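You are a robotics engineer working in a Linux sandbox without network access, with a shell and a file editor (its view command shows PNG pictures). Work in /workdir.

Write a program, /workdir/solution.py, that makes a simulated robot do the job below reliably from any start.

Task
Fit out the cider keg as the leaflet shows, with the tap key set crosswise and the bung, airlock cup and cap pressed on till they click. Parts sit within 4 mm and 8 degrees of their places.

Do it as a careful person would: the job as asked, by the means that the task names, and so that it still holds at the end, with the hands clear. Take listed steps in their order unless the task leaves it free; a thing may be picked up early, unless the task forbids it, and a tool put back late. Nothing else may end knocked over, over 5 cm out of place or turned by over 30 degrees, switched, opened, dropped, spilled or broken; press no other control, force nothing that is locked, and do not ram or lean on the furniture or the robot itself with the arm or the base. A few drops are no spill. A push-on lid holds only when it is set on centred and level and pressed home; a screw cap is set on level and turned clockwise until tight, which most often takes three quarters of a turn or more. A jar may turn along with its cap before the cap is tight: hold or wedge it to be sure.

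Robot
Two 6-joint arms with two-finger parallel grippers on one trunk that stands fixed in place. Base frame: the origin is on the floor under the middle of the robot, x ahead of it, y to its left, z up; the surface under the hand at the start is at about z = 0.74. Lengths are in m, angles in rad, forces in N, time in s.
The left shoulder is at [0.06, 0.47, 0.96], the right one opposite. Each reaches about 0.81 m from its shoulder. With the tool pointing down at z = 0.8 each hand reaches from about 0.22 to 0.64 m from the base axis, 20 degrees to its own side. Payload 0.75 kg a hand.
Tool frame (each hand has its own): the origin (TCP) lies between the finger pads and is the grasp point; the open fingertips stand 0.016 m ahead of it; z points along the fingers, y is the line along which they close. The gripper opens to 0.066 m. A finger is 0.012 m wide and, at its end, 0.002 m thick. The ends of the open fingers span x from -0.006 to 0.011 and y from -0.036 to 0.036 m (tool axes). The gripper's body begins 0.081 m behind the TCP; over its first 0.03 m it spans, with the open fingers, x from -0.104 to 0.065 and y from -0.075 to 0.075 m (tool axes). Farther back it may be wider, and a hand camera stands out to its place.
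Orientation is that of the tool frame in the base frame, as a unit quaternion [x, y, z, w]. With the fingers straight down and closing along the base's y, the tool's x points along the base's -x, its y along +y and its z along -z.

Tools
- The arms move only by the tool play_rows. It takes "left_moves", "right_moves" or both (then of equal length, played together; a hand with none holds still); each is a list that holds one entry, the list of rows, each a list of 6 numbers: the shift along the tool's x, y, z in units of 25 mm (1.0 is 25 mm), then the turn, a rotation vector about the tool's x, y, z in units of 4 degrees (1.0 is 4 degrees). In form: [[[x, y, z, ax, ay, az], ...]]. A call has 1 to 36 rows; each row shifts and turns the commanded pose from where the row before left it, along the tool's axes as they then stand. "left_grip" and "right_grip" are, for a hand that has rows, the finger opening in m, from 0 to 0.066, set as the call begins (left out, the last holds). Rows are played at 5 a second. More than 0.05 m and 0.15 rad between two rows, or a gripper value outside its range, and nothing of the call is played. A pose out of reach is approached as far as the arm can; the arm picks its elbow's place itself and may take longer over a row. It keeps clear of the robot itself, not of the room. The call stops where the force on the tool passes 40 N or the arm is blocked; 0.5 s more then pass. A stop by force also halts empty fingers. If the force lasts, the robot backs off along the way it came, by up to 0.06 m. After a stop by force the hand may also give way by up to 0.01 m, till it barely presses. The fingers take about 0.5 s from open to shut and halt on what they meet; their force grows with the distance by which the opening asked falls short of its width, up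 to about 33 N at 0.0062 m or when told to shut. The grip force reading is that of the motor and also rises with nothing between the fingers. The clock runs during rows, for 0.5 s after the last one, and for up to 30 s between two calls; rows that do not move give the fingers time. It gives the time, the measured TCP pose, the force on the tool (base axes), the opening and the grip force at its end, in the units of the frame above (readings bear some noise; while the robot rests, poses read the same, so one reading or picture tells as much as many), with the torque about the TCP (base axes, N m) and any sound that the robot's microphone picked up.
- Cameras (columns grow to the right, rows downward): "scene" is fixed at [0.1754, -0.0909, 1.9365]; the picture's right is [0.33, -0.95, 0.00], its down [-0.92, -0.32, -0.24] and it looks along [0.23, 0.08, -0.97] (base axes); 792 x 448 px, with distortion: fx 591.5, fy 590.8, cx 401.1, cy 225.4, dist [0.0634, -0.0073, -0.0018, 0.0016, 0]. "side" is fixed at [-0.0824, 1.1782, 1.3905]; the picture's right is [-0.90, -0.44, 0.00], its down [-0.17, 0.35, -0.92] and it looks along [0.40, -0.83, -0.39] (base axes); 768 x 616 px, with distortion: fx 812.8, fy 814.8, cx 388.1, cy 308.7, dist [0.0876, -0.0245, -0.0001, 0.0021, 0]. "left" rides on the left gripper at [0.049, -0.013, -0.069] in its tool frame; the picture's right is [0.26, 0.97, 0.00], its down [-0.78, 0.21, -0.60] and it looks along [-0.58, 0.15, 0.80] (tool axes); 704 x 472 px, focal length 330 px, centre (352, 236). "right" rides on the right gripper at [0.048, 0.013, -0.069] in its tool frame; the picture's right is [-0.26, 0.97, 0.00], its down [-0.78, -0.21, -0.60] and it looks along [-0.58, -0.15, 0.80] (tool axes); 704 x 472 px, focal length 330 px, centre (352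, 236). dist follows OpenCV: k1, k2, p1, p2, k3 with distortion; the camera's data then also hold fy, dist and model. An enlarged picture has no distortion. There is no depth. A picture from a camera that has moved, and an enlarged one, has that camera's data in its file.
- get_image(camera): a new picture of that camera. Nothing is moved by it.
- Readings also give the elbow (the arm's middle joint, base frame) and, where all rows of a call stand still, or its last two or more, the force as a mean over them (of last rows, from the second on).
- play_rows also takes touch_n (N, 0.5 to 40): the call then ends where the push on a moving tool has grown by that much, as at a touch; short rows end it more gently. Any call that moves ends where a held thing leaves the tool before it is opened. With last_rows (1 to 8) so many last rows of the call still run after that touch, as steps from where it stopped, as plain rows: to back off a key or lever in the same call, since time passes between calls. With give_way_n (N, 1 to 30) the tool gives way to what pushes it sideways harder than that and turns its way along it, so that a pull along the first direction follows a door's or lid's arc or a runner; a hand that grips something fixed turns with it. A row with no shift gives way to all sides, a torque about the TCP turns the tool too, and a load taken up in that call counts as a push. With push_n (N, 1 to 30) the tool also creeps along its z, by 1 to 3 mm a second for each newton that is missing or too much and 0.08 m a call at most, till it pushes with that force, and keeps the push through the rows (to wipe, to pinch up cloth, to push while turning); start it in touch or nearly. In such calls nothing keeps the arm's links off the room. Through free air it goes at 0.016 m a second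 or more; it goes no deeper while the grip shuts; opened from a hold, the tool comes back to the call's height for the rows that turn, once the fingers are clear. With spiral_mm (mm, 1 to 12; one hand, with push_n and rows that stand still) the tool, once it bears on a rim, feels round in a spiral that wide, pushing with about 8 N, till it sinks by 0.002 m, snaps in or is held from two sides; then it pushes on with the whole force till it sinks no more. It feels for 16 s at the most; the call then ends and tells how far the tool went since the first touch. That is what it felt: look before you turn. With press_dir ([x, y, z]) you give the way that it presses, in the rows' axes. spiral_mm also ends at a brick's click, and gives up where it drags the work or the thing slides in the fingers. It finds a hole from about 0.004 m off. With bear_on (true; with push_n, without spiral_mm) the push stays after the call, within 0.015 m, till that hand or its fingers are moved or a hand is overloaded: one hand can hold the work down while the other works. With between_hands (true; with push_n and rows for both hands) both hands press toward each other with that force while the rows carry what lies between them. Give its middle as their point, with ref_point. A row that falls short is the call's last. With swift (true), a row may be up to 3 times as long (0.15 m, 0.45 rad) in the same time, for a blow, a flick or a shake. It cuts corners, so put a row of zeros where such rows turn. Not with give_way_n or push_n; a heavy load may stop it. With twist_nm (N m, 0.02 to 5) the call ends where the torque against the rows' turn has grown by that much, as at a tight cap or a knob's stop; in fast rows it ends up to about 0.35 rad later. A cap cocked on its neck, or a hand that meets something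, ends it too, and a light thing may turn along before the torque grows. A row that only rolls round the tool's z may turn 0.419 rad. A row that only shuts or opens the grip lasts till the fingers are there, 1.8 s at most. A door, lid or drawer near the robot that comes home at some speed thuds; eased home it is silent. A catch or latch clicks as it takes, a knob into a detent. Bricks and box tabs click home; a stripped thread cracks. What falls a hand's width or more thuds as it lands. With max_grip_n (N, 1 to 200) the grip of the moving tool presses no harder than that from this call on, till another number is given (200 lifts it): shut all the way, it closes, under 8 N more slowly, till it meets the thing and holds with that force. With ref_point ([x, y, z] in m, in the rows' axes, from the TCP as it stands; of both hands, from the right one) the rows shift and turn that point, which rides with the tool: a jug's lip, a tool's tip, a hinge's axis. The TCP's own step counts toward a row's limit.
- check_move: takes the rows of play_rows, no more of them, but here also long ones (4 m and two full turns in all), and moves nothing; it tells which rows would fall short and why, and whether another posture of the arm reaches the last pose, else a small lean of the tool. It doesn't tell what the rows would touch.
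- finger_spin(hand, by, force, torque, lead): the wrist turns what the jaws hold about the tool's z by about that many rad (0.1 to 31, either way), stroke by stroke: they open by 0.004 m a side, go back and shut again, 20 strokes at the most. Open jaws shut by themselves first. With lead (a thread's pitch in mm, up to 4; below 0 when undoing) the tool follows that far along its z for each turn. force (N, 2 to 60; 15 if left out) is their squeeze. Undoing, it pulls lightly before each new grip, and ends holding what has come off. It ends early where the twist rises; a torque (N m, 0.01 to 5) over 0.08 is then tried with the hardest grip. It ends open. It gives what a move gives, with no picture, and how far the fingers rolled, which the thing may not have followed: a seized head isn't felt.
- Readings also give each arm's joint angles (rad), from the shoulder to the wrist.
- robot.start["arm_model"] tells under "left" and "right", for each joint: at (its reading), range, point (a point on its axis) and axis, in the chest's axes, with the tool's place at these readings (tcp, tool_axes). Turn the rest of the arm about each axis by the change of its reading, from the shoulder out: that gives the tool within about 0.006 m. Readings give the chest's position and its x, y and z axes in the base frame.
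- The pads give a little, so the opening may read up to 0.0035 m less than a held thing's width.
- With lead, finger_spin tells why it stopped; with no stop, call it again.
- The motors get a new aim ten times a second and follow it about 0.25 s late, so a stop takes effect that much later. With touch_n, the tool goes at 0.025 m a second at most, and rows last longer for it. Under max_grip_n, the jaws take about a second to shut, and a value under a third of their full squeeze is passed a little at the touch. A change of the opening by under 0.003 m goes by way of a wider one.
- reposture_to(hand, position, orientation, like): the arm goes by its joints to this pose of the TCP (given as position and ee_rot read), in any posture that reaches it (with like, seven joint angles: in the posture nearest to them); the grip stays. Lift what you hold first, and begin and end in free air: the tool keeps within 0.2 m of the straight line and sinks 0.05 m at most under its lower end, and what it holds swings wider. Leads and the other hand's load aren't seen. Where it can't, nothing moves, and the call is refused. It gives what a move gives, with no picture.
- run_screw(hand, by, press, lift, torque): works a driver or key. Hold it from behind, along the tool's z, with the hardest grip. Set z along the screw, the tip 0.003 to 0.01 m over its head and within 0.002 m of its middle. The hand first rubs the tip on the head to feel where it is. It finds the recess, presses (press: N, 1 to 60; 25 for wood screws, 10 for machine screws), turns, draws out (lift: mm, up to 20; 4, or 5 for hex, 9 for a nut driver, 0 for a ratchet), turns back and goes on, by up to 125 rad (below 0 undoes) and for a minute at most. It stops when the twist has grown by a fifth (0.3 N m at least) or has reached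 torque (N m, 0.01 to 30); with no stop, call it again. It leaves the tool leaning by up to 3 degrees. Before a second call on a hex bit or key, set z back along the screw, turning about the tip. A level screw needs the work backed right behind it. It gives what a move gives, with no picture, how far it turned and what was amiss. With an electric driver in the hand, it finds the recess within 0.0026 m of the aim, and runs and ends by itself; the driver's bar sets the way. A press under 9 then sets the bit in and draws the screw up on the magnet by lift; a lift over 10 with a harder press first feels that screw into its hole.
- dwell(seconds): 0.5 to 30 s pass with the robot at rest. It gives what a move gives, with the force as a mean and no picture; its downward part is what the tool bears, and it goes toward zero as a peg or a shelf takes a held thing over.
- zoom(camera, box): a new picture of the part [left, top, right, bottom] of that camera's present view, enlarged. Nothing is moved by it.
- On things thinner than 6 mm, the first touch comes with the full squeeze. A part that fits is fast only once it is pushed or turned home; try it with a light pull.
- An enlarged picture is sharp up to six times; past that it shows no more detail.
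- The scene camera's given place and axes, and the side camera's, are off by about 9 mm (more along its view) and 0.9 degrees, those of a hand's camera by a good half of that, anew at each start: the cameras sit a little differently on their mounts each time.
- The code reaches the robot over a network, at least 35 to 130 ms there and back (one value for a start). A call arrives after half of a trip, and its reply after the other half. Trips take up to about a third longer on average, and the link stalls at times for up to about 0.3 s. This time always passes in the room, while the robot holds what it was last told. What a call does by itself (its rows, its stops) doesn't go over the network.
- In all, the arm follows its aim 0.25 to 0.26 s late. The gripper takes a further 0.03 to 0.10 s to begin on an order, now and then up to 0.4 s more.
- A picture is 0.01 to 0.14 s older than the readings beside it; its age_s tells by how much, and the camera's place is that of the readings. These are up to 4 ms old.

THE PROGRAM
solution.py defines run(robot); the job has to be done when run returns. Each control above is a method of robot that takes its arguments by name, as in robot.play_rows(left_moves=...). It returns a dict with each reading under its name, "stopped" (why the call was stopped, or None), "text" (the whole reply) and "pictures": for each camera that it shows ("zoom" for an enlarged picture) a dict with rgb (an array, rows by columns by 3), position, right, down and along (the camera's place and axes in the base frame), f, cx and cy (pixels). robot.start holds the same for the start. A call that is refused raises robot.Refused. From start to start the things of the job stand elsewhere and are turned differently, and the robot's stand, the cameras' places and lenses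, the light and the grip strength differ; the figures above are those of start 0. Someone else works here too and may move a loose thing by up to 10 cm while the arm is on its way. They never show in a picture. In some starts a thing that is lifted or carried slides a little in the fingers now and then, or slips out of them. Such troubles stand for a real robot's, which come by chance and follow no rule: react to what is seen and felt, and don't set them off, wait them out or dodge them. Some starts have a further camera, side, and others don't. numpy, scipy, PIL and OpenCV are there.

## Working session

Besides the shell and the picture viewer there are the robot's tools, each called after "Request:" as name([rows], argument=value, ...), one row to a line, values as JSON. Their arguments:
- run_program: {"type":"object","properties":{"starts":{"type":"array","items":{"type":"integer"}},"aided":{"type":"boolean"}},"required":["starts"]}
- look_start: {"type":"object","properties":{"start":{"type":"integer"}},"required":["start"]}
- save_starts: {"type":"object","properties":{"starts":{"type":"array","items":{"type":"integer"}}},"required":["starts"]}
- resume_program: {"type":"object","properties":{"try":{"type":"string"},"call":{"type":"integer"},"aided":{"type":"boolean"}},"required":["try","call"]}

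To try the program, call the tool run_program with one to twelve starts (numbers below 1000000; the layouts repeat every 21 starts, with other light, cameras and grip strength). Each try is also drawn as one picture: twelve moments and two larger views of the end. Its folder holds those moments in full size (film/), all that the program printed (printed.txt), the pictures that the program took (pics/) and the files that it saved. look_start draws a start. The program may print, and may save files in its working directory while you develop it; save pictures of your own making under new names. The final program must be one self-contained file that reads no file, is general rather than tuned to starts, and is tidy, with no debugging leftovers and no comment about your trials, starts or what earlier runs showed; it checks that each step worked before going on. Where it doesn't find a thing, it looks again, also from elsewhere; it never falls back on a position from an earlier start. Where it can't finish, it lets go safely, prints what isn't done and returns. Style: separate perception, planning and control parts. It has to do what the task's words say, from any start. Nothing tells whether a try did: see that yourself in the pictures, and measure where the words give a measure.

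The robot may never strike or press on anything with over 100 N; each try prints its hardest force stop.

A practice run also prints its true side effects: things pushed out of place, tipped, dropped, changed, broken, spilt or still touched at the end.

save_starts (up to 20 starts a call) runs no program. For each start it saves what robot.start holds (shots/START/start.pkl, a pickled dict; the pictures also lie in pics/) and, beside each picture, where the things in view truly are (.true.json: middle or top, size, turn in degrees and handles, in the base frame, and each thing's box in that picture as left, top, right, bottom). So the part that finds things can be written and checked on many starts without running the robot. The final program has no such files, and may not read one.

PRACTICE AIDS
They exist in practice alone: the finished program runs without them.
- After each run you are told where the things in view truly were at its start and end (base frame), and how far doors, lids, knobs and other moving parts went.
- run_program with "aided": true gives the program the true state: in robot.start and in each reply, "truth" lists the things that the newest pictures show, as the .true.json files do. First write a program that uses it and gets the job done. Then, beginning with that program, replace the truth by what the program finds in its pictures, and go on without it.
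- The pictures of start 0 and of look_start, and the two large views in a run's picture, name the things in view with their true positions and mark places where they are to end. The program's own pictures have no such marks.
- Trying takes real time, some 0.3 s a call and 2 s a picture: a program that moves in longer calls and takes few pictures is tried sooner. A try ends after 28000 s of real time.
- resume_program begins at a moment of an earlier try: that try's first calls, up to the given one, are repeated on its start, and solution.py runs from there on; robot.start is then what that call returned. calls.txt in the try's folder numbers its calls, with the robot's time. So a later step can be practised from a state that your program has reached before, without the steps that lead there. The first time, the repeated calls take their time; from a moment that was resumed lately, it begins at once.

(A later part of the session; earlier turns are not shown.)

```bash
cd /workdir; cat src/a_math.py src/b_shapes.py
```

```text
"""Fits out a cider keg with two arms: tap key, thermometer, bung, airlock cup, bell and cap.

The file has five parts: geometry, perception, planning, control and the job itself.
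Lengths are in metres, except in the shape tables, which are in millimetres.
"""
import functools
import itertools

import cv2
import numpy as np
from scipy.spatial import ConvexHull
from scipy.spatial.transform import Rotation

MM = 1e-3
DEG = np.pi / 180
UP = np.array([0.0, 0.0, 1.0])
TABLE_Z = 0.74
SIDES = {"left": 1.0, "right": -1.0}


# ======================================================================================
# Geometry: poses, solids and the shapes of the things
# ======================================================================================

def unit(v):
    return v / np.maximum(np.linalg.norm(v, axis=-1, keepdims=True), 1e-12)


def rot(vector):
    return cv2.Rodrigues(np.array(vector, float))[0]


def rotvec(matrix):
    return Rotation.from_matrix(matrix).as_rotvec()


def rot_about(axis, angle):
    """Rotation matrices about the x (0), y (1) or z (2) axis, for one angle or many."""
    angle = np.asarray(angle, float)
    i, j = (axis + 1) % 3, (axis + 2) % 3
    out = np.zeros(angle.shape + (3, 3))
    out[..., axis, axis] = 1
    out[..., i, i] = out[..., j, j] = np.cos(angle)
    out[..., j, i], out[..., i, j] = np.sin(angle), -np.sin(angle)
    return out


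def rot_between(a, b):
    """The shortest rotation that takes direction a to direction b."""
    axis = np.cross(unit(a), unit(b))
    return rot(unit(axis) * np.arctan2(np.linalg.norm(axis), unit(a) @ unit(b)))


def pose(position=(0, 0, 0), rotation=np.eye(3)):
    position, rotation = np.asarray(position, float), np.asarray(rotation, float)
    out = np.zeros(np.broadcast_shapes(position.shape[:-1], rotation.shape[:-2]) + (4, 4))
    out[..., :3, :3], out[..., :3, 3], out[..., 3, 3] = rotation, position, 1
    return out


def inverse(frame):
    back = np.swapaxes(frame[..., :3, :3], -1, -2)
    return pose(-(back @ frame[..., :3, 3:])[..., 0], back)


def apply(frame, points):
    """Points (n, 3) carried by one frame, or by many (..., 4, 4)."""
    points = np.asarray(points, float)
    if frame.ndim == 2:
        return points @ frame[:3, :3].T + frame[:3, 3]
    return points @ np.swapaxes(frame[..., :3, :3], -1, -2) + frame[..., None, :3, 3]


def shifted(frame, by):
    return pose(frame[..., :3, 3] + by, frame[..., :3, :3])


def nudged(frame, step):
    """The frame shifted by step[:3] and turned about its own origin by step[3:]."""
    return pose(frame[:3, 3] + step[:3], rot(step[3:]) @ frame[:3, :3])


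def step_between(start, end):
    return np.r_[end[:3, 3] - start[:3, 3], rotvec(end[:3, :3] @ start[:3, :3].T)]


def lever(arm):
    """Turns a step taken at one point into the same rigid step at that point + arm."""
    out = np.eye(6)
    out[:3, 3:] = np.cross(np.eye(3), arm).T
    return out


def spread(shift, turn):
    """Covariance of a step with these standard deviations (numbers or triples)."""
    return np.diag(np.r_[np.broadcast_to(shift, 3), np.broadcast_to(turn, 3)] ** 2)


def angle_between(a, b):
    return np.arccos(np.clip(np.sum(unit(a) * unit(b), -1), -1, 1))


def along_line(a, b, step):
    """Points between a and b, about step apart, and the line's direction at each."""
    count = max(1, int(np.linalg.norm(b - a) / step))
    share = (np.arange(count)[:, None] + 0.5) / count
    return a + share * (b - a), np.tile(unit(b - a), (count, 1))


class Lathe:
    """A solid of revolution about the z axis of its frame.

    profile: its section as (radius, height) corners, from the bottom round the outside.
    rims: the circles that show as edges in a picture.
    """
    CELL, PAD = 0.25 * MM, 24 * MM

    def __init__(self, profile, rims=(), frame=np.eye(4)):
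        self.profile = np.array(profile, float) * MM
        self.rims = np.array(rims, float).reshape(-1, 2) * MM
        self.frame, self.into = frame, inverse(frame)
        self.low = np.array([0, self.profile[:, 1].min() - self.PAD])
        self.high = self.profile.max(0) + self.PAD
        radius, height = self.profile[:, 0].max(), self.profile[:, 1]
        self.corners = apply(frame, list(itertools.product(
            (-radius, radius), (-radius, radius), (height.min(), height.max()))))

    def table(self):
        """The signed distance from the profile on a grid of radii and heights."""
        grid = np.stack(np.meshgrid(*(np.arange(a, b + 2 * self.CELL, self.CELL)
                                      for a, b in zip(self.low, self.high)), indexing="ij"), -1)
        nearest, inside = np.full(grid.shape[:2], np.inf), np.zeros(grid.shape[:2], bool)
        for a, b in zip(self.profile, np.roll(self.profile, -1, 0)):
            if a[0] == b[0] == 0:
                continue
            share = np.clip((grid - a) @ (b - a) / ((b - a) @ (b - a)), 0, 1)
            nearest = np.minimum(nearest, np.linalg.norm(grid - a - share[..., None] * (b - a), axis=-1))
            if a[1] != b[1]:
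                crossing = a[0] + (grid[..., 1] - a[1]) * (b[0] - a[0]) / (b[1] - a[1])
                inside ^= ((a[1] > grid[..., 1]) != (b[1] > grid[..., 1])) & (grid[..., 0] < crossing)
        return np.where(inside, -nearest, nearest)

    def distance(self, points):
        local = apply(self.into, points)
        radius, height = np.hypot(local[..., 0], local[..., 1]), local[..., 2]
        r, z = np.minimum(radius, self.high[0]), np.clip(height, self.low[1], self.high[1])
        i, j = (r / self.CELL + 0.5).astype(int), ((z - self.low[1]) / self.CELL + 0.5).astype(int)
        return self.table[i, j] + 0.8 * np.hypot(radius - r, height - z)

    def edges(self, eye, step):
        """Points and tangents of the rims and of the outline as seen from the eye."""
        eye = apply(self.into, eye)
        found = []
        for radius, height in self.rims:
            turn = np.linspace(0, 2 * np.pi, max(8, int(2 * np.pi * radius / step)), endpoint=False)
            cos, sin = np.cos(turn), np.sin(turn)
            found.append((np.c_[radius * cos, radius * sin, height + 0 * cos], np.c_[-sin, cos, 0 * cos]))
        for (r0, z0), (r1, z1) in zip(self.profile, self.profile[1:]):
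            if z1 - z0 < 2.5 * MM:
                continue
            cos = (r0 + (r1 - r0) * (eye[2] - z0) / (z1 - z0)) / max(np.hypot(*eye[:2]), 1e-9)
            for sign in (1, -1) if abs(cos) < 0.95 else ():
                turn = np.arctan2(eye[1], eye[0]) + sign * np.arccos(cos)
                out = np.array([np.cos(turn), np.sin(turn), 0])
                found.append(along_line(r0 * out + z0 * UP, r1 * out + z1 * UP, step))
        return [(apply(self.frame, p), t @ self.frame[:3, :3].T) for p, t in found]


class Hull:
    """A convex solid round its corners, with its edges rounded off if rounding is given.

    lines: the pairs of corners that show as edges in a picture.
    """

    def __init__(self, corners, lines=(), rounding=0):
        self.points, self.lines, self.rounding = np.array(corners, float) * MM, lines, rounding * MM
        self.planes = np.unique(ConvexHull(self.points).equations.round(7), axis=0)
        self.corners = self.points + self.rounding * np.sign(self.points - self.points.mean(0))

    def distance(self, points):
        heights = points @ self.planes[:, :3].T + self.planes[:, 3]
        if not self.rounding:
            return heights.max(-1)
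        return np.linalg.norm(np.maximum(heights, 0), axis=-1) + np.minimum(heights.max(-1), 0) - self.rounding

    def edges(self, eye, step):
        found = []
        for a, b in (self.points[list(line)] for line in self.lines):
            points, tangents = along_line(a, b, step)
            if not self.rounding:
                found.append((points, tangents))
                continue
            for side in unit(np.cross(b - a, eye - a)) * [[self.rounding], [-self.rounding]]:
                shown = self.distance(points + side) > -0.02 * MM
                found.append((points[shown] + side, tangents[shown]))
        return found


def box(xs, ys, zs, drawn=False, rounding=0):
    corners = list(itertools.product(*((a + rounding, b - rounding) for a, b in (xs, ys, zs))))
    lines = [(i, i | bit) for i in range(8) for bit in (1, 2, 4) if not i & bit]
    return Hull(corners, lines if drawn else (), rounding)


class Shape:
    """A rigid thing made of solids. A clear one hides nothing."""

    def __init__(self, *solids, clear=False):
        self.solids, self.clear = solids, clear
        corners = np.vstack([solid.corners for solid in solids])
        self.low, self.high = corners.min(0), corners.max(0)
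        self.middle, self.radius = (self.low + self.high) / 2, np.linalg.norm(self.high - self.low) / 2

    def distance(self, points, within=np.inf):
        """Signed distance of the points from the surface, cut off at within."""
        out = np.full(points.shape[:-1], float(within))
        for solid in self.solids:
            low, high = solid.corners.min(0) - within, solid.corners.max(0) + within
            near = ((points > low) & (points < high)).all(-1)
            if near.any():
                out[near] = np.minimum(out[near], solid.distance(points[near]))
        return out

    def edges(self, eye, step):
        found = [pair for solid in self.solids for pair in solid.edges(eye, step)]
        return np.vstack([p for p, _ in found]), np.vstack([t for _, t in found])


def barrel_radius(x):
    return 75.8 - 13.8 * (x / 100) ** 2


def socket(radius, bore, bottom, top, x):
    """An upright tube with a chamfered mouth, x along the keg."""
    profile = [(0, bottom), (radius, bottom), (radius, top), (bore + 1.5, top), (bore, top - 1.5),
               (bore, bottom + 2), (0, bottom + 2)]
    return Lathe(profile, [(radius, bottom), (radius, top), (bore, top - 1.5)], pose([x * MM, 0, 0]))


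def lengthwise(height):
    return pose(height * MM * UP, rot_about(1, np.pi / 2))


def hole_rim(radius, height, x=0):
    return Lathe([(0, height - 1), (radius, height - 1), (radius, height), (0, height)], [(radius, height)],
                 pose([x * MM, 0, 0]))


# The keg's origin is on the table under the bunghole, with x toward the tap. A part's origin
# is at its lower end as fitted, with z upward.
SHAPES = {
    "keg": Shape(
        Lathe([(0, -94), (57, -94), (57, -100), *((barrel_radius(x), x) for x in range(-100, 101, 20)),
               (57, 100), (57, 94), (0, 94)],
              [(barrel_radius(x) + 0.6, end * x) for x in (27.8, 40, 83.6, 97.8) for end in (1, -1)],
              lengthwise(95.8)),
        Lathe([(0, 160), (21.9, 160), (21.9, 179.1), (13.2, 179.1), (13.2, 165), (0, 165)],
              [(21.9, 179.1), (13.2, 179.1)]),
        socket(8.8, 3.35, 160, 183, -51.8),
        socket(12, 7.3, 50.2, 77, 141.7),
        Lathe([(0, 29), (5.5, 29), (7, 51), (0, 51)], frame=pose([141.7 * MM, 0, 0])),
        Lathe([(0, 94), (8.2, 94), (8.2, 132), (0, 132)], frame=lengthwise(62.9)),
        box((-74, -56), (-78, 78), (0, 40)), box((56, 74), (-78, 78), (0, 40))),
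    "tall block": Shape(box((-65, 65), (-40, 40), (0, 72), drawn=True)),
    "low block": Shape(box((-35, 35), (-35, 35), (0, 28), drawn=True), hole_rim(5.3, 28)),
    "key": Shape(
        Lathe([(0, 0), (5.5, 0), (7, 2), (7, 24), (10.5, 24), (10.5, 28), (4, 28), (4, 36), (0, 36)],
              [(5.5, 0), (10.5, 24), (10.5, 28)]),
        box((-22, 22), (-5, 5), (35, 46), drawn=True, rounding=2.5)),
    "thermometer": Shape(Lathe([(0, 0), (1.2, 0), (3, 6), (3, 60), (20, 64), (20, 76), (0, 76)],
                               [(1.2, 0), (20, 64), (20, 76)])),
    "bung": Shape(Lathe([(5.2, 0), (9.5, 0), (13, 7), (13, 18), (18, 18), (18, 30), (6.7, 30), (5.2, 28.5)],
                        [(9.5, 0), (18, 18), (18, 30), (5.2, 28.5)])),
    "cup": Shape(Lathe([(0, 0), (3.5, 0), (5, 3), (5, 25), (18, 25), (18, 71), (15, 71), (15, 28), (5, 28),
                        (5, 79), (0, 79)], [(3.5, 0), (18, 25), (18, 71), (5, 79)]), clear=True),
    "bell": Shape(Lathe([(0, 0), (11, 0), (11, 43), (9, 45), (0, 45)], [(11, 0), (9, 0), (11, 43), (9, 45)])),
    "cap": Shape(Lathe([(0, 0), (21, 0), (21, 25), (19, 27), (0, 27)], [(21, 0), (18.3, 0), (21, 25), (19, 27)])),
    "leaflet": Shape(Hull([(x, y, z) for y, z in ((0, 0), (135, 265), (193, 0)) for x in (-210, 210)],
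                          [(0, 1), (0, 2), (1, 3), (2, 3)])),
}


@functools.lru_cache(64)
def finger_ends(opening):
    """The tapered ends of both fingers in the tool frame, for an opening in mm."""
    corners = [(8.2, -0.1, 16.3), (-1.4, -0.1, 16.3), (17.1, 4.1, -26.7), (-16.7, 4.1, -26.7),
               (8.2, 2.7, 16.3), (-1.4, 2.7, 16.3), (17.1, 20.8, -26.7), (-16.7, 20.8, -26.7)]
    return Shape(*(Hull([(x, end * (opening / 2 + y), z) for x, y, z in corners], [(0, 1), (1, 3), (4, 6)])
                   for end in (1, -1)))


@functools.lru_cache(64)
def hand_shape(opening):
    """The whole hand in the tool frame, as a thing to see past and to keep clear of."""
    root = [(18, -26), (22, -38), (30, -44), (34, -52), (31, -60), (24, -81), (-24, -81), (-28, -55), (-17, -26)]
    roots = [Hull([(x, end * (opening / 2 + y), z) for x, z in root for y in (3, 22 if z > -30 else 31)])
             for end in (1, -1)]
    return Shape(*finger_ends(opening).solids, *roots, box((-35, 35), (-75, 75), (-105, -81)),
                 box((-35, 35), (-35, 35), (-220, -105)), box((-112, -35), (-24, 24), (-140, -92)),
                 box((30, 65), (-25, 25), (-100, -72)))


def beads(start, end):
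    """Balls (x, y, z, radius) that fill the tapered rod between two balls given in mm."""
    start, end = np.array(start, float), np.array(end, float)
    length, share, out = np.linalg.norm(end[:3] - start[:3]), 0.0, []
    while share < 1:
        out.append(start + share * (end - start))
        share += max(out[-1][3], 2.5) / max(length, 1e-6)
    return np.array(out + [end]) * MM


@functools.lru_cache(64)
def hand_balls(opening):
    """The hand as balls in the tool frame, for sweeping it through the room."""
    finger = np.vstack([beads((0, 1.4, 15, 1.4), (-8.5, 12.5, -27, 8.5)),
                        beads((6.8, 1.4, 15, 1.4), (9, 12.5, -27, 8.5)),
                        beads((-10, 14, -38, 11), (-14, 17, -62, 16)),
                        beads((12, 14, -38, 11), (19, 17, -55, 16))]) + [0, opening * MM / 2, 0, 0]
    return np.vstack([finger, finger * [1, -1, 1, 1],
                      beads((18, -60, -95, 19), (18, 60, -95, 19)), beads((-18, -60, -95, 19), (-18, 60, -95, 19)),
                      beads((0, 0, -120, 38), (0, 0, -200, 40)), beads((-45, 0, -110, 18), (-88, 0, -116, 31)),
                      beads((52, -10, -75, 18), (52, 10, -75, 18))])


# ======================================================================================
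# Geometry: the arms
# ======================================================================================

UPPER_ARM, FOREARM, HAND = 0.30594, 0.3, 0.1997
ELBOW_BEND = np.arctan2(0.06, 0.3)
MOVING_JOINTS = [0, 1, 3, 4, 5, 6]
LINK = Shape(box((-42, 42), (-42, 42), (-30, 330), rounding=25))
FINGERS_DOWN = np.diag([-1.0, 1.0, -1.0])


def leaning(heading, lean):
    """The tool's axes with the fingers leaning from straight down toward a heading."""
    return rot_about(2, heading) @ rot_about(1, -np.asarray(lean)) @ FINGERS_DOWN


class Kinematics:
    """One arm's geometry. Joint angles come in sets of six, one set or many."""

    def __init__(self, side, start):
        model = start["arm_model"][side]
        self.shoulder = np.array(start["chest position"]) + model["point"][1]
        self.limits = np.array(model["range"])[MOVING_JOINTS]
        self.mirror = -SIDES[side]

    def chain(self, joints):
        """The elbow, the wrist, the tool's pose and the six joint axes."""
        q = np.moveaxis(np.asarray(joints, float), -1, 0)
        waist = rot_about(2, self.mirror * q[0])
        elbow = self.shoulder + (waist @ rot_about(1, q[1] + ELBOW_BEND))[..., 2] * UPPER_ARM
        forearm = waist @ rot_about(1, q[1] + q[2]) @ rot_about(2, self.mirror * q[3])
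        wrist = elbow + forearm[..., 2] * FOREARM
        tool = forearm @ rot_about(1, q[4]) @ rot_about(2, self.mirror * q[5])
        axes = [self.mirror * waist[..., 2], waist[..., 1], waist[..., 1],
                self.mirror * forearm[..., 2], forearm[..., 1], self.mirror * tool[..., 2]]
        return elbow, wrist, pose(wrist + tool[..., 2] * HAND, tool), axes

    def tool(self, joints):
        return self.chain(joints)[2]

    def body(self, joints, opening):
        """The hand, the forearm and the upper arm as (shape, pose)."""
        elbow, wrist, tool, _ = self.chain(joints)
        return [(hand_shape(round(opening / MM)), tool), (LINK, pose(elbow, rot_between(UP, wrist - elbow))),
                (LINK, pose(self.shoulder, rot_between(UP, elbow - self.shoulder)))]

    def jacobian(self, joints):
        elbow, wrist, tool, axes = self.chain(joints)
        pivots = np.array([self.shoulder, self.shoulder, elbow, wrist, wrist, wrist])
        return np.c_[np.cross(axes, tool[:3, 3] - pivots), axes].T

    def joints(self, tool):
        """The joint angles for a tool pose; not a number where it is out of reach."""
        wrist = tool[..., :3, 3] - tool[..., :3, 2] * HAND - self.shoulder
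        heading, span = np.arctan2(wrist[..., 1], wrist[..., 0]), np.linalg.norm(wrist, axis=-1)
        with np.errstate(invalid="ignore"):
            lift = np.arccos(wrist[..., 2] / span) - np.arccos(
                (UPPER_ARM ** 2 + span ** 2 - FOREARM ** 2) / (2 * UPPER_ARM * span))
            bend = np.arccos((span ** 2 - UPPER_ARM ** 2 - FOREARM ** 2) / (2 * UPPER_ARM * FOREARM))
        rest = np.swapaxes(rot_about(2, heading) @ rot_about(1, lift + bend), -1, -2) @ tool[..., :3, :3]
        return np.stack([self.mirror * heading, lift - ELBOW_BEND, bend + ELBOW_BEND,
                         self.mirror * np.arctan2(rest[..., 1, 2], rest[..., 0, 2]),
                         np.arccos(np.clip(rest[..., 2, 2], -1, 1)),
                         self.mirror * np.arctan2(rest[..., 2, 1], -rest[..., 2, 0])], -1)

    def ease(self, joints):
        """How far the posture is from a limit, a straight elbow or a straight wrist (rad)."""
        low = np.maximum(self.limits[:, 0], [-9, -9, ELBOW_BEND + 0.1, -9, 0.2, -9])
        return np.nan_to_num(np.minimum(joints - low, self.limits[:, 1] - joints).min(-1), nan=-1.0)
```

```bash
cd /workdir; cat src/c_vision.py src/d_belief.py
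```

```text
# ======================================================================================
# Perception: pictures, edge matching and pose fitting
# ======================================================================================

class View:
    """A picture without lens distortion and the pose of the camera that took it."""

    def __init__(self, rgb, frame, focal, centre):
        self.rgb, self.frame, self.focal = np.asarray(rgb, np.float32), frame, focal
        self.centre, self.size = np.array(centre, float), np.array(rgb.shape[1::-1])

    @classmethod
    def of(cls, picture):
        axes = np.array([picture["right"], picture["down"], picture["along"]]).T
        frame = pose(picture["position"], Rotation.from_matrix(axes).as_matrix())
        return cls(picture["rgb"], frame, picture["f"], (picture["cx"] - 0.5, picture["cy"] - 0.5))

    @property
    def eye(self):
        return self.frame[:3, 3]

    def at(self, frame):
        return View(self.rgb, frame, self.focal, self.centre)

    def project(self, points):
        local = (points - self.eye) @ self.frame[:3, :3]
        return local[..., :2] / np.maximum(local[..., 2:], 1e-6) * self.focal + self.centre

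    def rays(self, pixels):
        flat = (np.asarray(pixels, float) - self.centre) / self.focal
        return np.concatenate([flat, np.ones_like(flat[..., :1])], -1) @ self.frame[:3, :3].T

    def on_level(self, pixels, height):
        rays = self.rays(pixels)
        return self.eye + rays * (height - self.eye[2]) / np.minimum(rays[..., 2:], -1e-6)

    def contains(self, pixels, border=0):
        return ((pixels >= border) & (pixels <= self.size - 1 - border)).all(-1)

    def pixel_size(self, point):
        return max((point - self.eye) @ self.frame[:3, 2], 0.02) / self.focal

    def sample(self, pixels):
        return sample(self.rgb, pixels)

    def aimed(self, point, half_width, cell):
        """The picture as a camera turned to the point would have taken it, a pixel to a cell."""
        half = int(half_width / cell)
        turn = rot_between(self.frame[:3, 2], point - self.eye) @ self.frame[:3, :3]
        out = View(np.zeros((2 * half + 1, 2 * half + 1, 3)), pose(self.eye, turn),
                   np.linalg.norm(point - self.eye) / cell, (half, half))
        pixels = self.project(self.eye + out.rays(np.indices(out.size).T))
        shrink = cell / self.pixel_size(point)
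        source = cv2.GaussianBlur(self.rgb, (0, 0), 0.4 * shrink) if shrink > 1.3 else self.rgb
        out.rgb = sample(source, pixels)
        return out, self.contains(pixels, 2)


def sample(image, pixels):
    pixels = np.clip(pixels, -9, 3e4).astype(np.float32)
    return cv2.remap(image, pixels[..., 0], pixels[..., 1], cv2.INTER_LINEAR, borderMode=cv2.BORDER_REPLICATE)


RAY_STEPS = np.r_[0.8, 1.6, 2.6, np.arange(4, 30, 2.0), np.geomspace(30, 300, 24)] * MM


def hidden(points, eye, covers):
    """Which of the points lie behind one of the covers, each a (shape, pose, margin)."""
    out = np.zeros(len(points), bool)
    for shape, frame, margin in covers:
        starts, end = apply(inverse(frame), points), apply(inverse(frame), eye)
        ways, lengths = unit(end - starts), np.linalg.norm(end - starts, axis=1)
        for solid in () if shape.clear else shape.solids:
            with np.errstate(divide="ignore", invalid="ignore"):
                sides = (np.array([solid.corners.min(0) - margin, solid.corners.max(0) + margin])[:, None] - starts) / ways
            enter = np.maximum(sides.min(0).max(1), RAY_STEPS[0])
            leave = np.minimum(sides.max(0).min(1), lengths - 3 * MM)
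            rays = (enter < leave) & ~out
            if rays.any():
                trail = starts[rays] + np.linspace(enter[rays], leave[rays], 24)[..., None] * ways[rays]
                out[rays] = (solid.distance(trail) < margin).any(0)
    return out


def visible_edges(view, shape, frame, covers, step):
    """The shape's edges that the view shows: points and tangents in the shape's own frame."""
    eye = apply(inverse(frame), view.eye)
    points, tangents = shape.edges(eye, step)
    ways = unit(eye - points)
    keep = view.contains(view.project(apply(frame, points)), 3)
    keep &= np.linalg.norm(np.cross(ways, tangents), axis=1) > 0.25
    keep[keep] = ~hidden(apply(frame, points[keep]), view.eye, covers)
    if not shape.clear:
        trail = points[keep] + RAY_STEPS[:, None, None] * ways[keep]
        keep[keep] = (shape.distance(trail, MM) > -0.25 * MM).all(0)
    return points[keep], tangents[keep]


def edge_normals(view, frame, points, tangents):
    pixels = view.project(apply(frame, points))
    along = unit(view.project(apply(frame, points + 1e-4 * tangents)) - pixels)
    return pixels, along[:, ::-1] * [1, -1]


def find_edges(view, pixels, normals, reach, keep=4):
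    """The clearest colour steps across each edge point: their offsets and strengths (0 to 1)."""
    offsets = np.arange(-np.ceil(reach) - 3, np.ceil(reach) + 3.1, 0.5)
    across = pixels[:, None] + offsets[:, None] * normals[:, None]
    along = normals[:, None, ::-1] * [1, -1]
    colour = sum(view.sample(across + slide * along) for slide in (-1.5, -0.5, 0.5, 1.5)) / 4
    colour = cv2.GaussianBlur(colour, (9, 1), 1.4)
    slope = np.linalg.norm(np.gradient(colour, 0.5, axis=1), axis=-1)
    slope[~view.contains(across, 1)] = 0
    before, here, after = slope[:, :-2], slope[:, 1:-1], slope[:, 2:]
    contrast = here / (colour.mean(-1)[:, 1:-1] + 40) * ((here > before) & (here >= after) & (before * after > 0))
    exact = offsets[1:-1] + 0.25 * (after - before) / np.maximum(2 * here - before - after, 1e-6)
    strength = contrast ** 2 / (contrast ** 2 + 0.035 ** 2)
    best = np.argsort(-contrast * np.exp(-0.5 * (offsets[1:-1] / reach) ** 2), axis=1)[:, :keep]
    strength = np.take_along_axis(strength, best, 1)
    return np.where(strength > 0, np.take_along_axis(exact, best, 1), 0), strength


class EdgeMatch:
    """A shape's edge points in one view, with the colour steps that lie near them."""

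    def __init__(self, view, shape, frame, covers, reach, count):
        self.view = view
        self.pixel = view.pixel_size(apply(frame, shape.middle))
        step = max(min(shape.radius, 0.5 * view.size[1] * self.pixel) * 12 / count, 2.5 * self.pixel)
        self.points, tangents = visible_edges(view, shape, frame, covers, step)
        if len(self.points):
            self.pixels, self.normals = edge_normals(view, frame, self.points, tangents)
            self.offsets, self.strength = find_edges(view, self.pixels, self.normals,
                                                     np.clip(reach / self.pixel, 3, 40))

    def residuals(self, frame, blur):
        """How far each point is from its edge (pixels), how sure that is, and the Jacobian."""
        view, placed = self.view, apply(frame, self.points)
        moved = np.sum((view.project(placed) - self.pixels) * self.normals, 1)
        gaps = self.offsets - moved[:, None]
        weights = self.strength * np.exp(-0.5 * (gaps / blur) ** 2)
        total = weights.sum(1)
        local = (placed - view.eye) @ view.frame[:3, :3]
        slope = np.c_[self.normals, -np.sum(self.normals * local[:, :2], 1) / local[:, 2]]
        slope = (slope * view.focal / local[:, 2:]) @ view.frame[:3, :3].T
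        jacobian = np.c_[slope, np.cross(placed - frame[:3, 3], slope)]
        return (weights * gaps).sum(1) / (total + 1e-9), total / (total + 0.15), jacobian

    def support(self, frame, tolerance):
        moved = np.sum((self.view.project(apply(frame, self.points)) - self.pixels) * self.normals, 1)
        return (self.strength * np.exp(-0.5 * ((self.offsets - moved[:, None]) / tolerance) ** 2)).max(1)


class Fit:
    """A fitted pose, its covariance, and the share of the expected edges that were found."""

    def __init__(self, frame, covariance, score, count):
        self.frame, self.covariance, self.score, self.count = frame, covariance, score, count


def fit_pose(views, shape, start, prior, covariance, covers=(), reach=3 * MM, rounds=3, count=160):
    """Moves the shape from start till its edges lie on those of the views."""
    frame, stiffness = start, np.linalg.inv(covariance)
    for turn in range(rounds):
        width = reach * 0.45 ** turn
        matches = [EdgeMatch(view, shape, frame, covers, 1.5 * width, count) for view in views]
        matches = [match for match in matches if len(match.points) > 3]
        if not matches:
            return Fit(start, covariance, 0.0, 0)
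        for share in (0.6, 0.5, 0.4, 0.3, 0.25, 0.2, 0.2):
            normal, pull = stiffness.copy(), stiffness @ step_between(frame, prior)
            for match in matches:
                blur = max(share * width / match.pixel, 0.7)
                gaps, weights, jacobian = match.residuals(frame, blur)
                weighted = jacobian.T * weights / (blur ** 2 + 0.5) / max(1.0, len(gaps) / 40)
                normal += weighted @ jacobian
                pull += weighted @ gaps
            frame = nudged(frame, np.linalg.solve(normal, pull))
    support = np.concatenate([match.support(frame, max(1.0, 0.3 * MM / match.pixel)) for match in matches])
    return Fit(frame, np.linalg.inv(normal), support.mean(), len(support))


def edge_maps(rgb, directions=8):
    """For each direction, how clearly the picture has an edge with that normal (0 to 1)."""
    smooth = cv2.GaussianBlur(rgb, (0, 0), 0.8)
    scale = 1 / (8 * (smooth.mean(-1) + 40))
    dx, dy = cv2.Sobel(smooth, cv2.CV_32F, 1, 0), cv2.Sobel(smooth, cv2.CV_32F, 0, 1)
    xx, xy, yy = ((a * b).sum(-1) * scale ** 2 for a, b in ((dx, dx), (dx, dy), (dy, dy)))
    energy = xx + yy + 1e-9
    maps = []
    for turn in np.arange(directions) * np.pi / directions:
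        cos, sin = float(np.cos(turn)), float(np.sin(turn))
        aligned = (xx * cos * cos + 2 * xy * cos * sin + yy * sin * sin) / energy
        maps.append(energy / (energy + 0.04 ** 2) * (aligned ** 4 - 0.27))
    return maps


def slide_template(maps, pixels, kinds, reach):
    """The mean of maps[kind] under the pixels, for every shift of up to reach pixels."""
    total, size = np.zeros((2 * reach + 1,) * 2, np.float32), 2 * reach + 1
    count = 0
    for (x, y), kind in zip(np.round(pixels).astype(int) - reach, kinds):
        if min(x, y) >= 0 and max(x, y) + size <= len(maps[kind]):
            total += maps[kind][y:y + size, x:x + size]
            count += 1
    return total / max(count, 1)


def scan(view, shape, frames, reach, cell, covers=(), keep=3):
    """Slides the shape, in each of the poses, across the view by up to reach.

    Returns the best places as (score, pose); each pose is swung about the camera.
    """
    middle = apply(frames[0], shape.middle)
    distance = np.linalg.norm(middle - view.eye)
    aimed, valid = view.aimed(middle, reach + min(1.25 * shape.radius, 0.9 * distance) + 2 * cell, cell)
    maps, steps = [m * valid for m in edge_maps(aimed.rgb)], int(reach / cell)
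    found = []
    for frame in frames:
        points, tangents = visible_edges(view, shape, frame, covers, max(2 * cell, shape.radius / 16))
        if len(points) < 8:
            continue
        pixels, normals = edge_normals(aimed, frame, points, tangents)
        kinds = np.round(np.arctan2(normals[:, 1], normals[:, 0]) * len(maps) / np.pi).astype(int) % len(maps)
        score = slide_template(maps, pixels, kinds, steps)
        peaks = np.argwhere(score >= cv2.dilate(score, np.ones((7, 7))))
        for y, x in peaks[np.argsort(-score[tuple(peaks.T)])[:keep]]:
            swing = rot_between(middle - view.eye, aimed.rays(aimed.centre + (x - steps, y - steps)))
            found.append((score[y, x], pose(view.eye, swing) @ shifted(frame, -view.eye)))
    return sorted(found, key=lambda item: -item[0])[:keep]


# ======================================================================================
# Perception: what is known of the arms, the cameras and the things
# ======================================================================================

JOINT_ERRORS = np.diag((np.array([1.2, 0.5, 0.6, 3.0, 2.0, 3.0]) * DEG) ** 2)
HAND_CAMERA_ERROR = spread(4 * MM, 0.45 * DEG)
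SCENE_CAMERA_ERROR = spread(12 * MM, 0.8 * DEG)


class Belief:
    """A Kalman filter over the joint offsets, the camera mounts and the poses of things.

    Each pose is kept in the frame of its parent: the room (None), a hand or another thing.
    A hand's entry is its arm's six joint offsets.
    """

    def __init__(self, arms):
        self.arms, self.joints, self.opening = arms, {}, {}
        self.value, self.parent, self.slot, self.covariance = {}, {}, {}, np.zeros((0, 0))
        for side in arms:
            self.put(side, np.zeros(6), JOINT_ERRORS)

    def put(self, name, value, covariance, parent=None):
        """Enters a thing anew, forgetting what was known of it."""
        if name not in self.slot:
            self.slot[name] = slice(len(self.covariance), len(self.covariance) + 6)
            self.covariance = np.pad(self.covariance, (0, 6))
        slot = self.slot[name]
        self.covariance[slot], self.covariance[:, slot] = 0, 0
        self.covariance[slot, slot] = covariance
        self.value[name], self.parent[name] = value, parent

    def drop(self, name):
        self.value.pop(name, None)

    def __contains__(self, name):
        return name in self.value and (self.parent[name] is None or self.parent[name] in self)

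    def __getitem__(self, name):
        return self.locate(name)[0]

    def locate(self, name):
        """The pose in the room, and how it moves with the filter's state."""
        slope = np.zeros((6, len(self.covariance)))
        if name is None:
            return np.eye(4), slope
        if name in self.arms:
            joints = self.joints[name] + self.value[name]
            slope[:, self.slot[name]] = self.arms[name].jacobian(joints)
            return self.arms[name].tool(joints), slope
        base, slope = self.locate(self.parent[name])
        frame = base @ self.value[name]
        slope = lever(frame[:3, 3] - base[:3, 3]) @ slope
        slope[:, self.slot[name]] = np.kron(np.eye(2), base[:3, :3])
        return frame, slope

    def things(self, *but):
        """Every known thing as (shape, pose)."""
        return [(shape, self[name]) for name, shape in SHAPES.items() if name in self and name not in but]

    def body(self, side):
        return self.arms[side].body(self.joints[side] + self.value[side], self.opening[side])

    def relative(self, name, other):
        """The thing's pose in the room, and how it moves with the state as seen from the other."""
        (frame, slope), (base, base_slope) = self.locate(name), self.locate(other)
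        return frame, slope - lever(frame[:3, 3] - base[:3, 3]) @ base_slope

    def doubt(self, name, other):
        slope = self.relative(name, other)[1]
        return slope @ self.covariance @ slope.T

    def hand_over(self, name, parent):
        """Lets the thing ride on another parent from now on."""
        (frame, slope), base = self.relative(name, parent), self[parent]
        change = np.eye(len(self.covariance))
        change[self.slot[name]] = np.kron(np.eye(2), base[:3, :3].T) @ slope
        self.covariance = change @ self.covariance @ change.T
        self.value[name], self.parent[name] = inverse(base) @ frame, parent

    def loosen(self, name, covariance):
        """Allows for the thing having moved; the covariance is in its parent's axes."""
        self.covariance[self.slot[name], self.slot[name]] += covariance

    def learn(self, name, other, fit, prior):
        """Takes in a fit of the thing as seen from the other, made under that prior covariance."""
        frame, slope = self.relative(name, other)
        gain = self.covariance @ slope.T @ np.linalg.inv(prior)
        step = step_between(frame, fit.frame)
        change = gain @ step
        curvature = spread(0.03 * np.linalg.norm(step[:3]), 0.03 * np.linalg.norm(step[3:]))
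        self.covariance = self.covariance - gain @ (prior - fit.covariance - curvature) @ gain.T
        for key, value in self.value.items():
            part = change[self.slot[key]]
            self.value[key] = value + part if key in self.arms else nudged(value, part)
```

```bash
cd /workdir; cat src/e_sight.py
```

```text
# ======================================================================================
# Perception: finding things and keeping track of them
# ======================================================================================

TABLE_LOW, TABLE_HIGH = np.array([0.17, -0.68]), np.array([0.92, 0.68])
CELL = 2.5 * MM

# Colours as log(red / green) and log(blue / green), less those of the table, and how many
# times as strong they can look.
TINTS = {"keg": (0.42, -0.39, 1.2), "tall block": (0.26, -0.26, 1.2), "low block": (0.23, -0.23, 1.2),
         "key": (0.39, -0.36, 1.2), "thermometer": (0.13, -0.08, 2.2), "bung": (0.67, -0.36, 1.3),
         "cup": (0.08, -0.06, 3.2), "bell": (0.28, -0.72, 1.5), "cap": (0.84, -0.11, 1.4),
         "leaflet": (0.13, -0.1, 2.0)}

# The ways a thing can rest: its tilt, and the angles (degrees) that it may be turned to.
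ANY_WAY, HALF_WAY = range(0, 360, 15), range(0, 180, 15)
RESTS = {"keg": [(0, range(0, 360, 10))], "tall block": [(0, range(0, 180, 8))],
         "low block": [(0, range(0, 90, 10))], "leaflet": [(0, range(-126, -50, 4))],
         "key": [(80, ANY_WAY), (180, HALF_WAY)],
         "thermometer": [(0, [0]), (180, [0]), (74, ANY_WAY)],
         "bung": [(0, [0]), (180, [0]), (66, ANY_WAY), (90, ANY_WAY)],
         "cup": [(0, [0]), (180, [0]), (90, ANY_WAY)],
         "bell": [(0, [0]), (180, [0]), (90, ANY_WAY)],
         "cap": [(0, [0]), (180, [0]), (90, ANY_WAY)]}

FIT_NOISE = spread(0.2 * MM, 0.15 * DEG)
READING_NOISE = spread(0.35 * MM, 0.1 * DEG)


@functools.lru_cache(None)
def filling(name):
    """Points all through a thing, in its own frame."""
    shape = SHAPES[name]
    points = np.random.default_rng(0).uniform(shape.low, shape.high, (6000, 3))
    return points[shape.distance(points) < 0][:500]


def resting(name, turn, spot):
    """The pose of a thing that rests on the table, turned so, with its middle over the spot."""
    shape = SHAPES[name]
    lowest = shape.low[2] if turn[2, 2] > 0.999 else (shape.edges(np.ones(3), 2 * MM)[0] @ turn[2]).min()
    return pose(np.r_[spot[:2] - (turn @ shape.middle)[:2], TABLE_Z - lowest], turn)


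def colour_logs(rgb):
    logs = np.log(rgb + 10)
    return np.stack([logs[..., 0] - logs[..., 1], logs[..., 2] - logs[..., 1], logs.mean(-1)], -1)


def likeness(name, colours):
    """How well colours, less that of the table round them, go with a thing (0 to 1)."""
    tint, most = np.array(TINTS[name][:2]), TINTS[name][2]
    nearest = np.clip(colours[..., :2] @ tint / (tint @ tint), 0.8, most)[..., None] * tint
    alike = np.exp(-0.5 * np.sum((colours[..., :2] - nearest) ** 2, -1) / (0.028 + 0.11 * np.linalg.norm(tint)) ** 2)
    return alike * np.clip(colours[..., 2] / 0.16, 0, 1) if SHAPES[name].clear else alike


class TableMap:
    """What a view shows of the table, as colours on a level grid."""

    def __init__(self, view, covers):
        self.view = view
        self.grid = np.stack(np.meshgrid(*(np.arange(a, b, CELL) for a, b in zip(TABLE_LOW, TABLE_HIGH)),
                                         TABLE_Z, indexing="ij"), -1)[:, :, 0]
        pixels = view.project(self.grid)
        coarse = self.grid[::2, ::2]
        behind = hidden(coarse.reshape(-1, 3), view.eye, covers).reshape(coarse.shape[:2])
        behind = behind.repeat(2, 0).repeat(2, 1)[:len(pixels), :pixels.shape[1]]
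        self.free = view.contains(pixels) & ~behind
        logs = colour_logs(view.sample(pixels))
        usual = np.median(logs[self.free], 0) if self.free.any() else np.zeros(3)
        bare = (self.free & (np.linalg.norm(logs[..., :2] - usual[:2], axis=-1) < 0.06))[..., None].astype(np.float32)
        sums = cv2.GaussianBlur(np.concatenate([logs * bare, bare], -1), (0, 0), 16)
        self.ground = (sums[..., :3] + 0.01 * usual) / (sums[..., 3:] + 0.01)
        self.colours = logs - self.ground

    def ground_at(self, point):
        behind = self.view.on_level(self.view.project(point), TABLE_Z)
        i, j = np.clip(((behind[:2] - TABLE_LOW) / CELL).astype(int), 0, np.array(self.free.shape) - 1)
        return self.ground[i, j]

    def spots(self, name, count):
        """The likeliest places of a thing's middle, by its colour and size."""
        shape = SHAPES[name]
        alike = (likeness(name, self.colours) * self.free).astype(np.float32)
        size = 0.3 * np.prod((shape.high - shape.low)[:2]) ** 0.5 / CELL
        score = cv2.GaussianBlur(alike, (0, 0), size) - cv2.GaussianBlur(alike, (0, 0), 2.5 * size)
        peaks = np.argwhere((score >= cv2.dilate(score, np.ones((4 * int(size) + 1,) * 2))) & (score > 0.04))
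        peaks = peaks[np.argsort(-score[tuple(peaks.T)])[:count]]
        return [self.view.on_level(self.view.project(self.grid[i, j]), TABLE_Z + shape.middle[2]) for i, j in peaks]


class Sight:
    """Takes pictures and enters what they show into the belief."""

    def __init__(self, robot, belief):
        self.robot, self.belief = robot, belief
        self.lenses = {camera: View.of(robot.start["pictures"][camera]) for camera in ("scene", *SIDES)}
        belief.put("scene camera", self.lenses["scene"].frame, SCENE_CAMERA_ERROR)
        self.mounts = {side: inverse(belief[side]) @ self.lenses[side].frame for side in SIDES}
        for side in SIDES:
            belief.put(side + " camera", self.mounts[side], HAND_CAMERA_ERROR, side)
            belief.put(side + " fingers", np.eye(4), spread(1e-5, 1e-5), side)

    def view(self, camera, point=None, half_width=None):
        """A new picture, enlarged round a point if one is given."""
        lens = self.lenses[camera].at(self.belief[camera + " camera"])
        half, middle = lens.size / 2, lens.size / 2
        if point is not None:
            half = half * np.clip(half_width / lens.pixel_size(point) / half.min(), 1 / 6, 1)
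            middle = np.clip(lens.project(point), half, lens.size - half)
        if camera in SIDES and half[0] > 0.45 * lens.size[0]:
            picture = self.robot.get_image(camera=camera)["pictures"][camera]
        else:
            box_ = np.clip(np.r_[middle - half, middle + half], 0, np.tile(lens.size, 2)).round(1)
            picture = self.robot.zoom(camera=camera, box=box_.tolist())["pictures"]["zoom"]
        view = View.of(picture)
        if camera in SIDES:
            joints = self.belief.arms[camera].joints(view.frame @ inverse(self.mounts[camera]))
            if np.abs(joints - self.belief.joints[camera]).max() < 0.05:
                self.belief.joints[camera] = joints
        view.camera = camera
        return view

    def aligned(self, view):
        return view.at(self.belief[view.camera + " camera"])

    def covers(self, camera, *but):
        """What may stand between a camera and a thing."""
        arms = [(*link, 1.5 * MM if side == camera else 8 * MM) for side in SIDES for link in self.belief.body(side)]
        return arms + [(*thing, 1.2 * MM) for thing in self.belief.things(*but)]

    def match(self, view, name, shape, covers, noise):
        """Fits a thing near where it is expected. Returns the fit and its prior covariance."""
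        expected = self.belief[name]
        prior = self.belief.doubt(name, view.camera + " camera") + noise
        view, middle = self.aligned(view), apply(expected, shape.middle)
        to_middle = lever(middle - expected[:3, 3])[:3]
        across = (view.frame[:3, :2].T @ to_middle)
        doubt = np.sqrt(np.linalg.eigvalsh(across @ prior @ across.T)[-1])
        starts = [expected]
        if doubt > 0.8 * MM:
            cell = max(shape.radius / 70, doubt / 14, view.pixel_size(middle))
            starts += [frame for _, frame in scan(view, shape, [expected], 3.5 * doubt, cell, covers)]
        reach = np.clip(3 * doubt, 1.5 * MM, max(shape.radius / 14, 2.5 * MM))
        fits = [fit_pose([view], shape, start, expected, prior, covers, reach) for start in starts]
        for fit in fits:
            step = step_between(expected, fit.frame)
            fit.score *= np.exp(-max(step @ np.linalg.solve(prior, step) - 9, 0) / 60) * min(fit.count / 25, 1)
        return max(fits, key=lambda fit: fit.score), prior

    def measure(self, view, name):
        """Corrects the belief by a thing's place in the view. False if it isn't seen there."""
        noise = FIT_NOISE if self.belief.parent[name] == view.camera else FIT_NOISE + READING_NOISE
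        fit, prior = self.match(view, name, SHAPES[name], self.covers(view.camera, name), noise)
        if fit.score < least_score(name):
            return False
        self.belief.learn(name, view.camera + " camera", fit, prior)
        return True

    def check(self, camera, name):
        """Measures a thing in a new picture that is enlarged round it."""
        shape = SHAPES[name]
        doubt = np.sqrt(np.diag(self.belief.doubt(name, camera + " camera"))[:3].max())
        middle = apply(self.belief[name], shape.middle)
        return self.measure(self.view(camera, middle, 1.1 * shape.radius + 3 * doubt + 5 * MM), name)

    def measure_fingers(self, view):
        """Finds where a hand's camera sits by the fingers in its picture."""
        name = view.camera + " fingers"
        shape = finger_ends(round(self.belief.opening[view.camera] / MM, 1))
        fit, prior = self.match(view, name, shape, [], spread(0.1 * MM, 0.1 * DEG))
        if fit.score > 0.7:
            self.belief.learn(name, view.camera + " camera", fit, prior)
        return fit.score > 0.7

    def table_map(self, view, *but):
        covers = [(shape, frame, margin + 4 * MM) for shape, frame, margin in self.covers(view.camera, *but)]
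        return TableMap(self.aligned(view), covers)

    def search(self, view, name, tries=3):
        """Looks for a thing all over the table that the view shows. False if it isn't there."""
        table, best = self.table_map(view, name), None
        for spot in table.spots(name, tries):
            close = self.view(view.camera, spot, 1.5 * SHAPES[name].radius + 20 * MM)
            fit, prior = self.recognise(self.aligned(close), view.camera, name, spot, table)
            if best is None or fit.score > best[0].score:
                best = fit, prior, close
            if fit.score > least_score(name) + 0.15:
                break
        if best is None or best[0].score < least_score(name):
            return False
        fit, prior, close = best
        turn = fit.frame[:3, :3] if name in PARTS else rot_about(2, heading_of(fit.frame))
        self.belief.put(name, resting(name, turn, apply(fit.frame, SHAPES[name].middle)), prior)
        prior = self.belief.doubt(name, view.camera + " camera") + FIT_NOISE
        fit = fit_pose([self.aligned(close)], SHAPES[name], fit.frame, self.belief[name], prior,
                       self.covers(view.camera, name), 2 * MM)
        self.belief.learn(name, view.camera + " camera", fit, prior)
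        return True

    def recognise(self, view, camera, name, spot, table):
        """The best fit of a thing near a spot, over all the ways that it can rest."""
        shape, covers = SHAPES[name], self.covers(camera, name)
        cell = max(shape.radius / 45, 0.7 * MM)
        best = Fit(None, None, 0.0, 0), None
        for tilt, headings in RESTS[name]:
            turns = [rot_about(2, heading * DEG) @ rot_about(0, tilt * DEG) for heading in headings]
            frames = [resting(name, turn, spot) for turn in turns]
            height, sway = (5 * MM, (2 if tilt % 180 == 0 else 7) * DEG) if name in PARTS else (0.3 * MM, 0.1 * DEG)
            rest = spread((50 * MM, 50 * MM, height), (sway, sway, 10 * DEG))
            slack = rest + self.level_doubt(camera, spot)
            for _, start in scan(view, shape, frames, 0.6 * shape.radius + 10 * MM, cell, covers):
                turn = min(turns, key=lambda turn: -np.sum(turn * start[:3, :3]))
                middle = view.on_level(view.project(apply(start, shape.middle)), apply(frames[0], shape.middle)[2])
                expected = resting(name, turn, middle)
                fit = fit_pose([view], shape, expected, expected, slack, covers, 6 * cell, 4)
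                inside = apply(fit.frame, filling(name))
                inside = inside[~hidden(inside, view.eye, covers) & view.contains(view.project(inside))]
                if len(inside) < 60:
                    continue
                colours = colour_logs(view.sample(view.project(inside)[None])) - table.ground_at(spot)
                fit.score *= min(1, likeness(name, colours).mean() / 0.3) * min(1, fit.count / 40)
                fit.score *= 1 if tilt == 0 or name == "thermometer" else 0.9
                if fit.score > best[0].score:
                    best = fit, rest
        return best

    def level_doubt(self, camera, point):
        """The covariance of the table's pose at a point, as a camera sees it."""
        frame, slope = self.belief.locate(camera + " camera")
        slope = lever(point - frame[:3, 3]) @ slope
        return slope @ self.belief.covariance @ slope.T


PARTS = ["key", "thermometer", "bung", "cup", "bell", "cap"]


def least_score(name):
    return 0.36 if SHAPES[name].clear else 0.5


def heading_of(frame):
    return np.arctan2(frame[1, 0], frame[0, 0])
```

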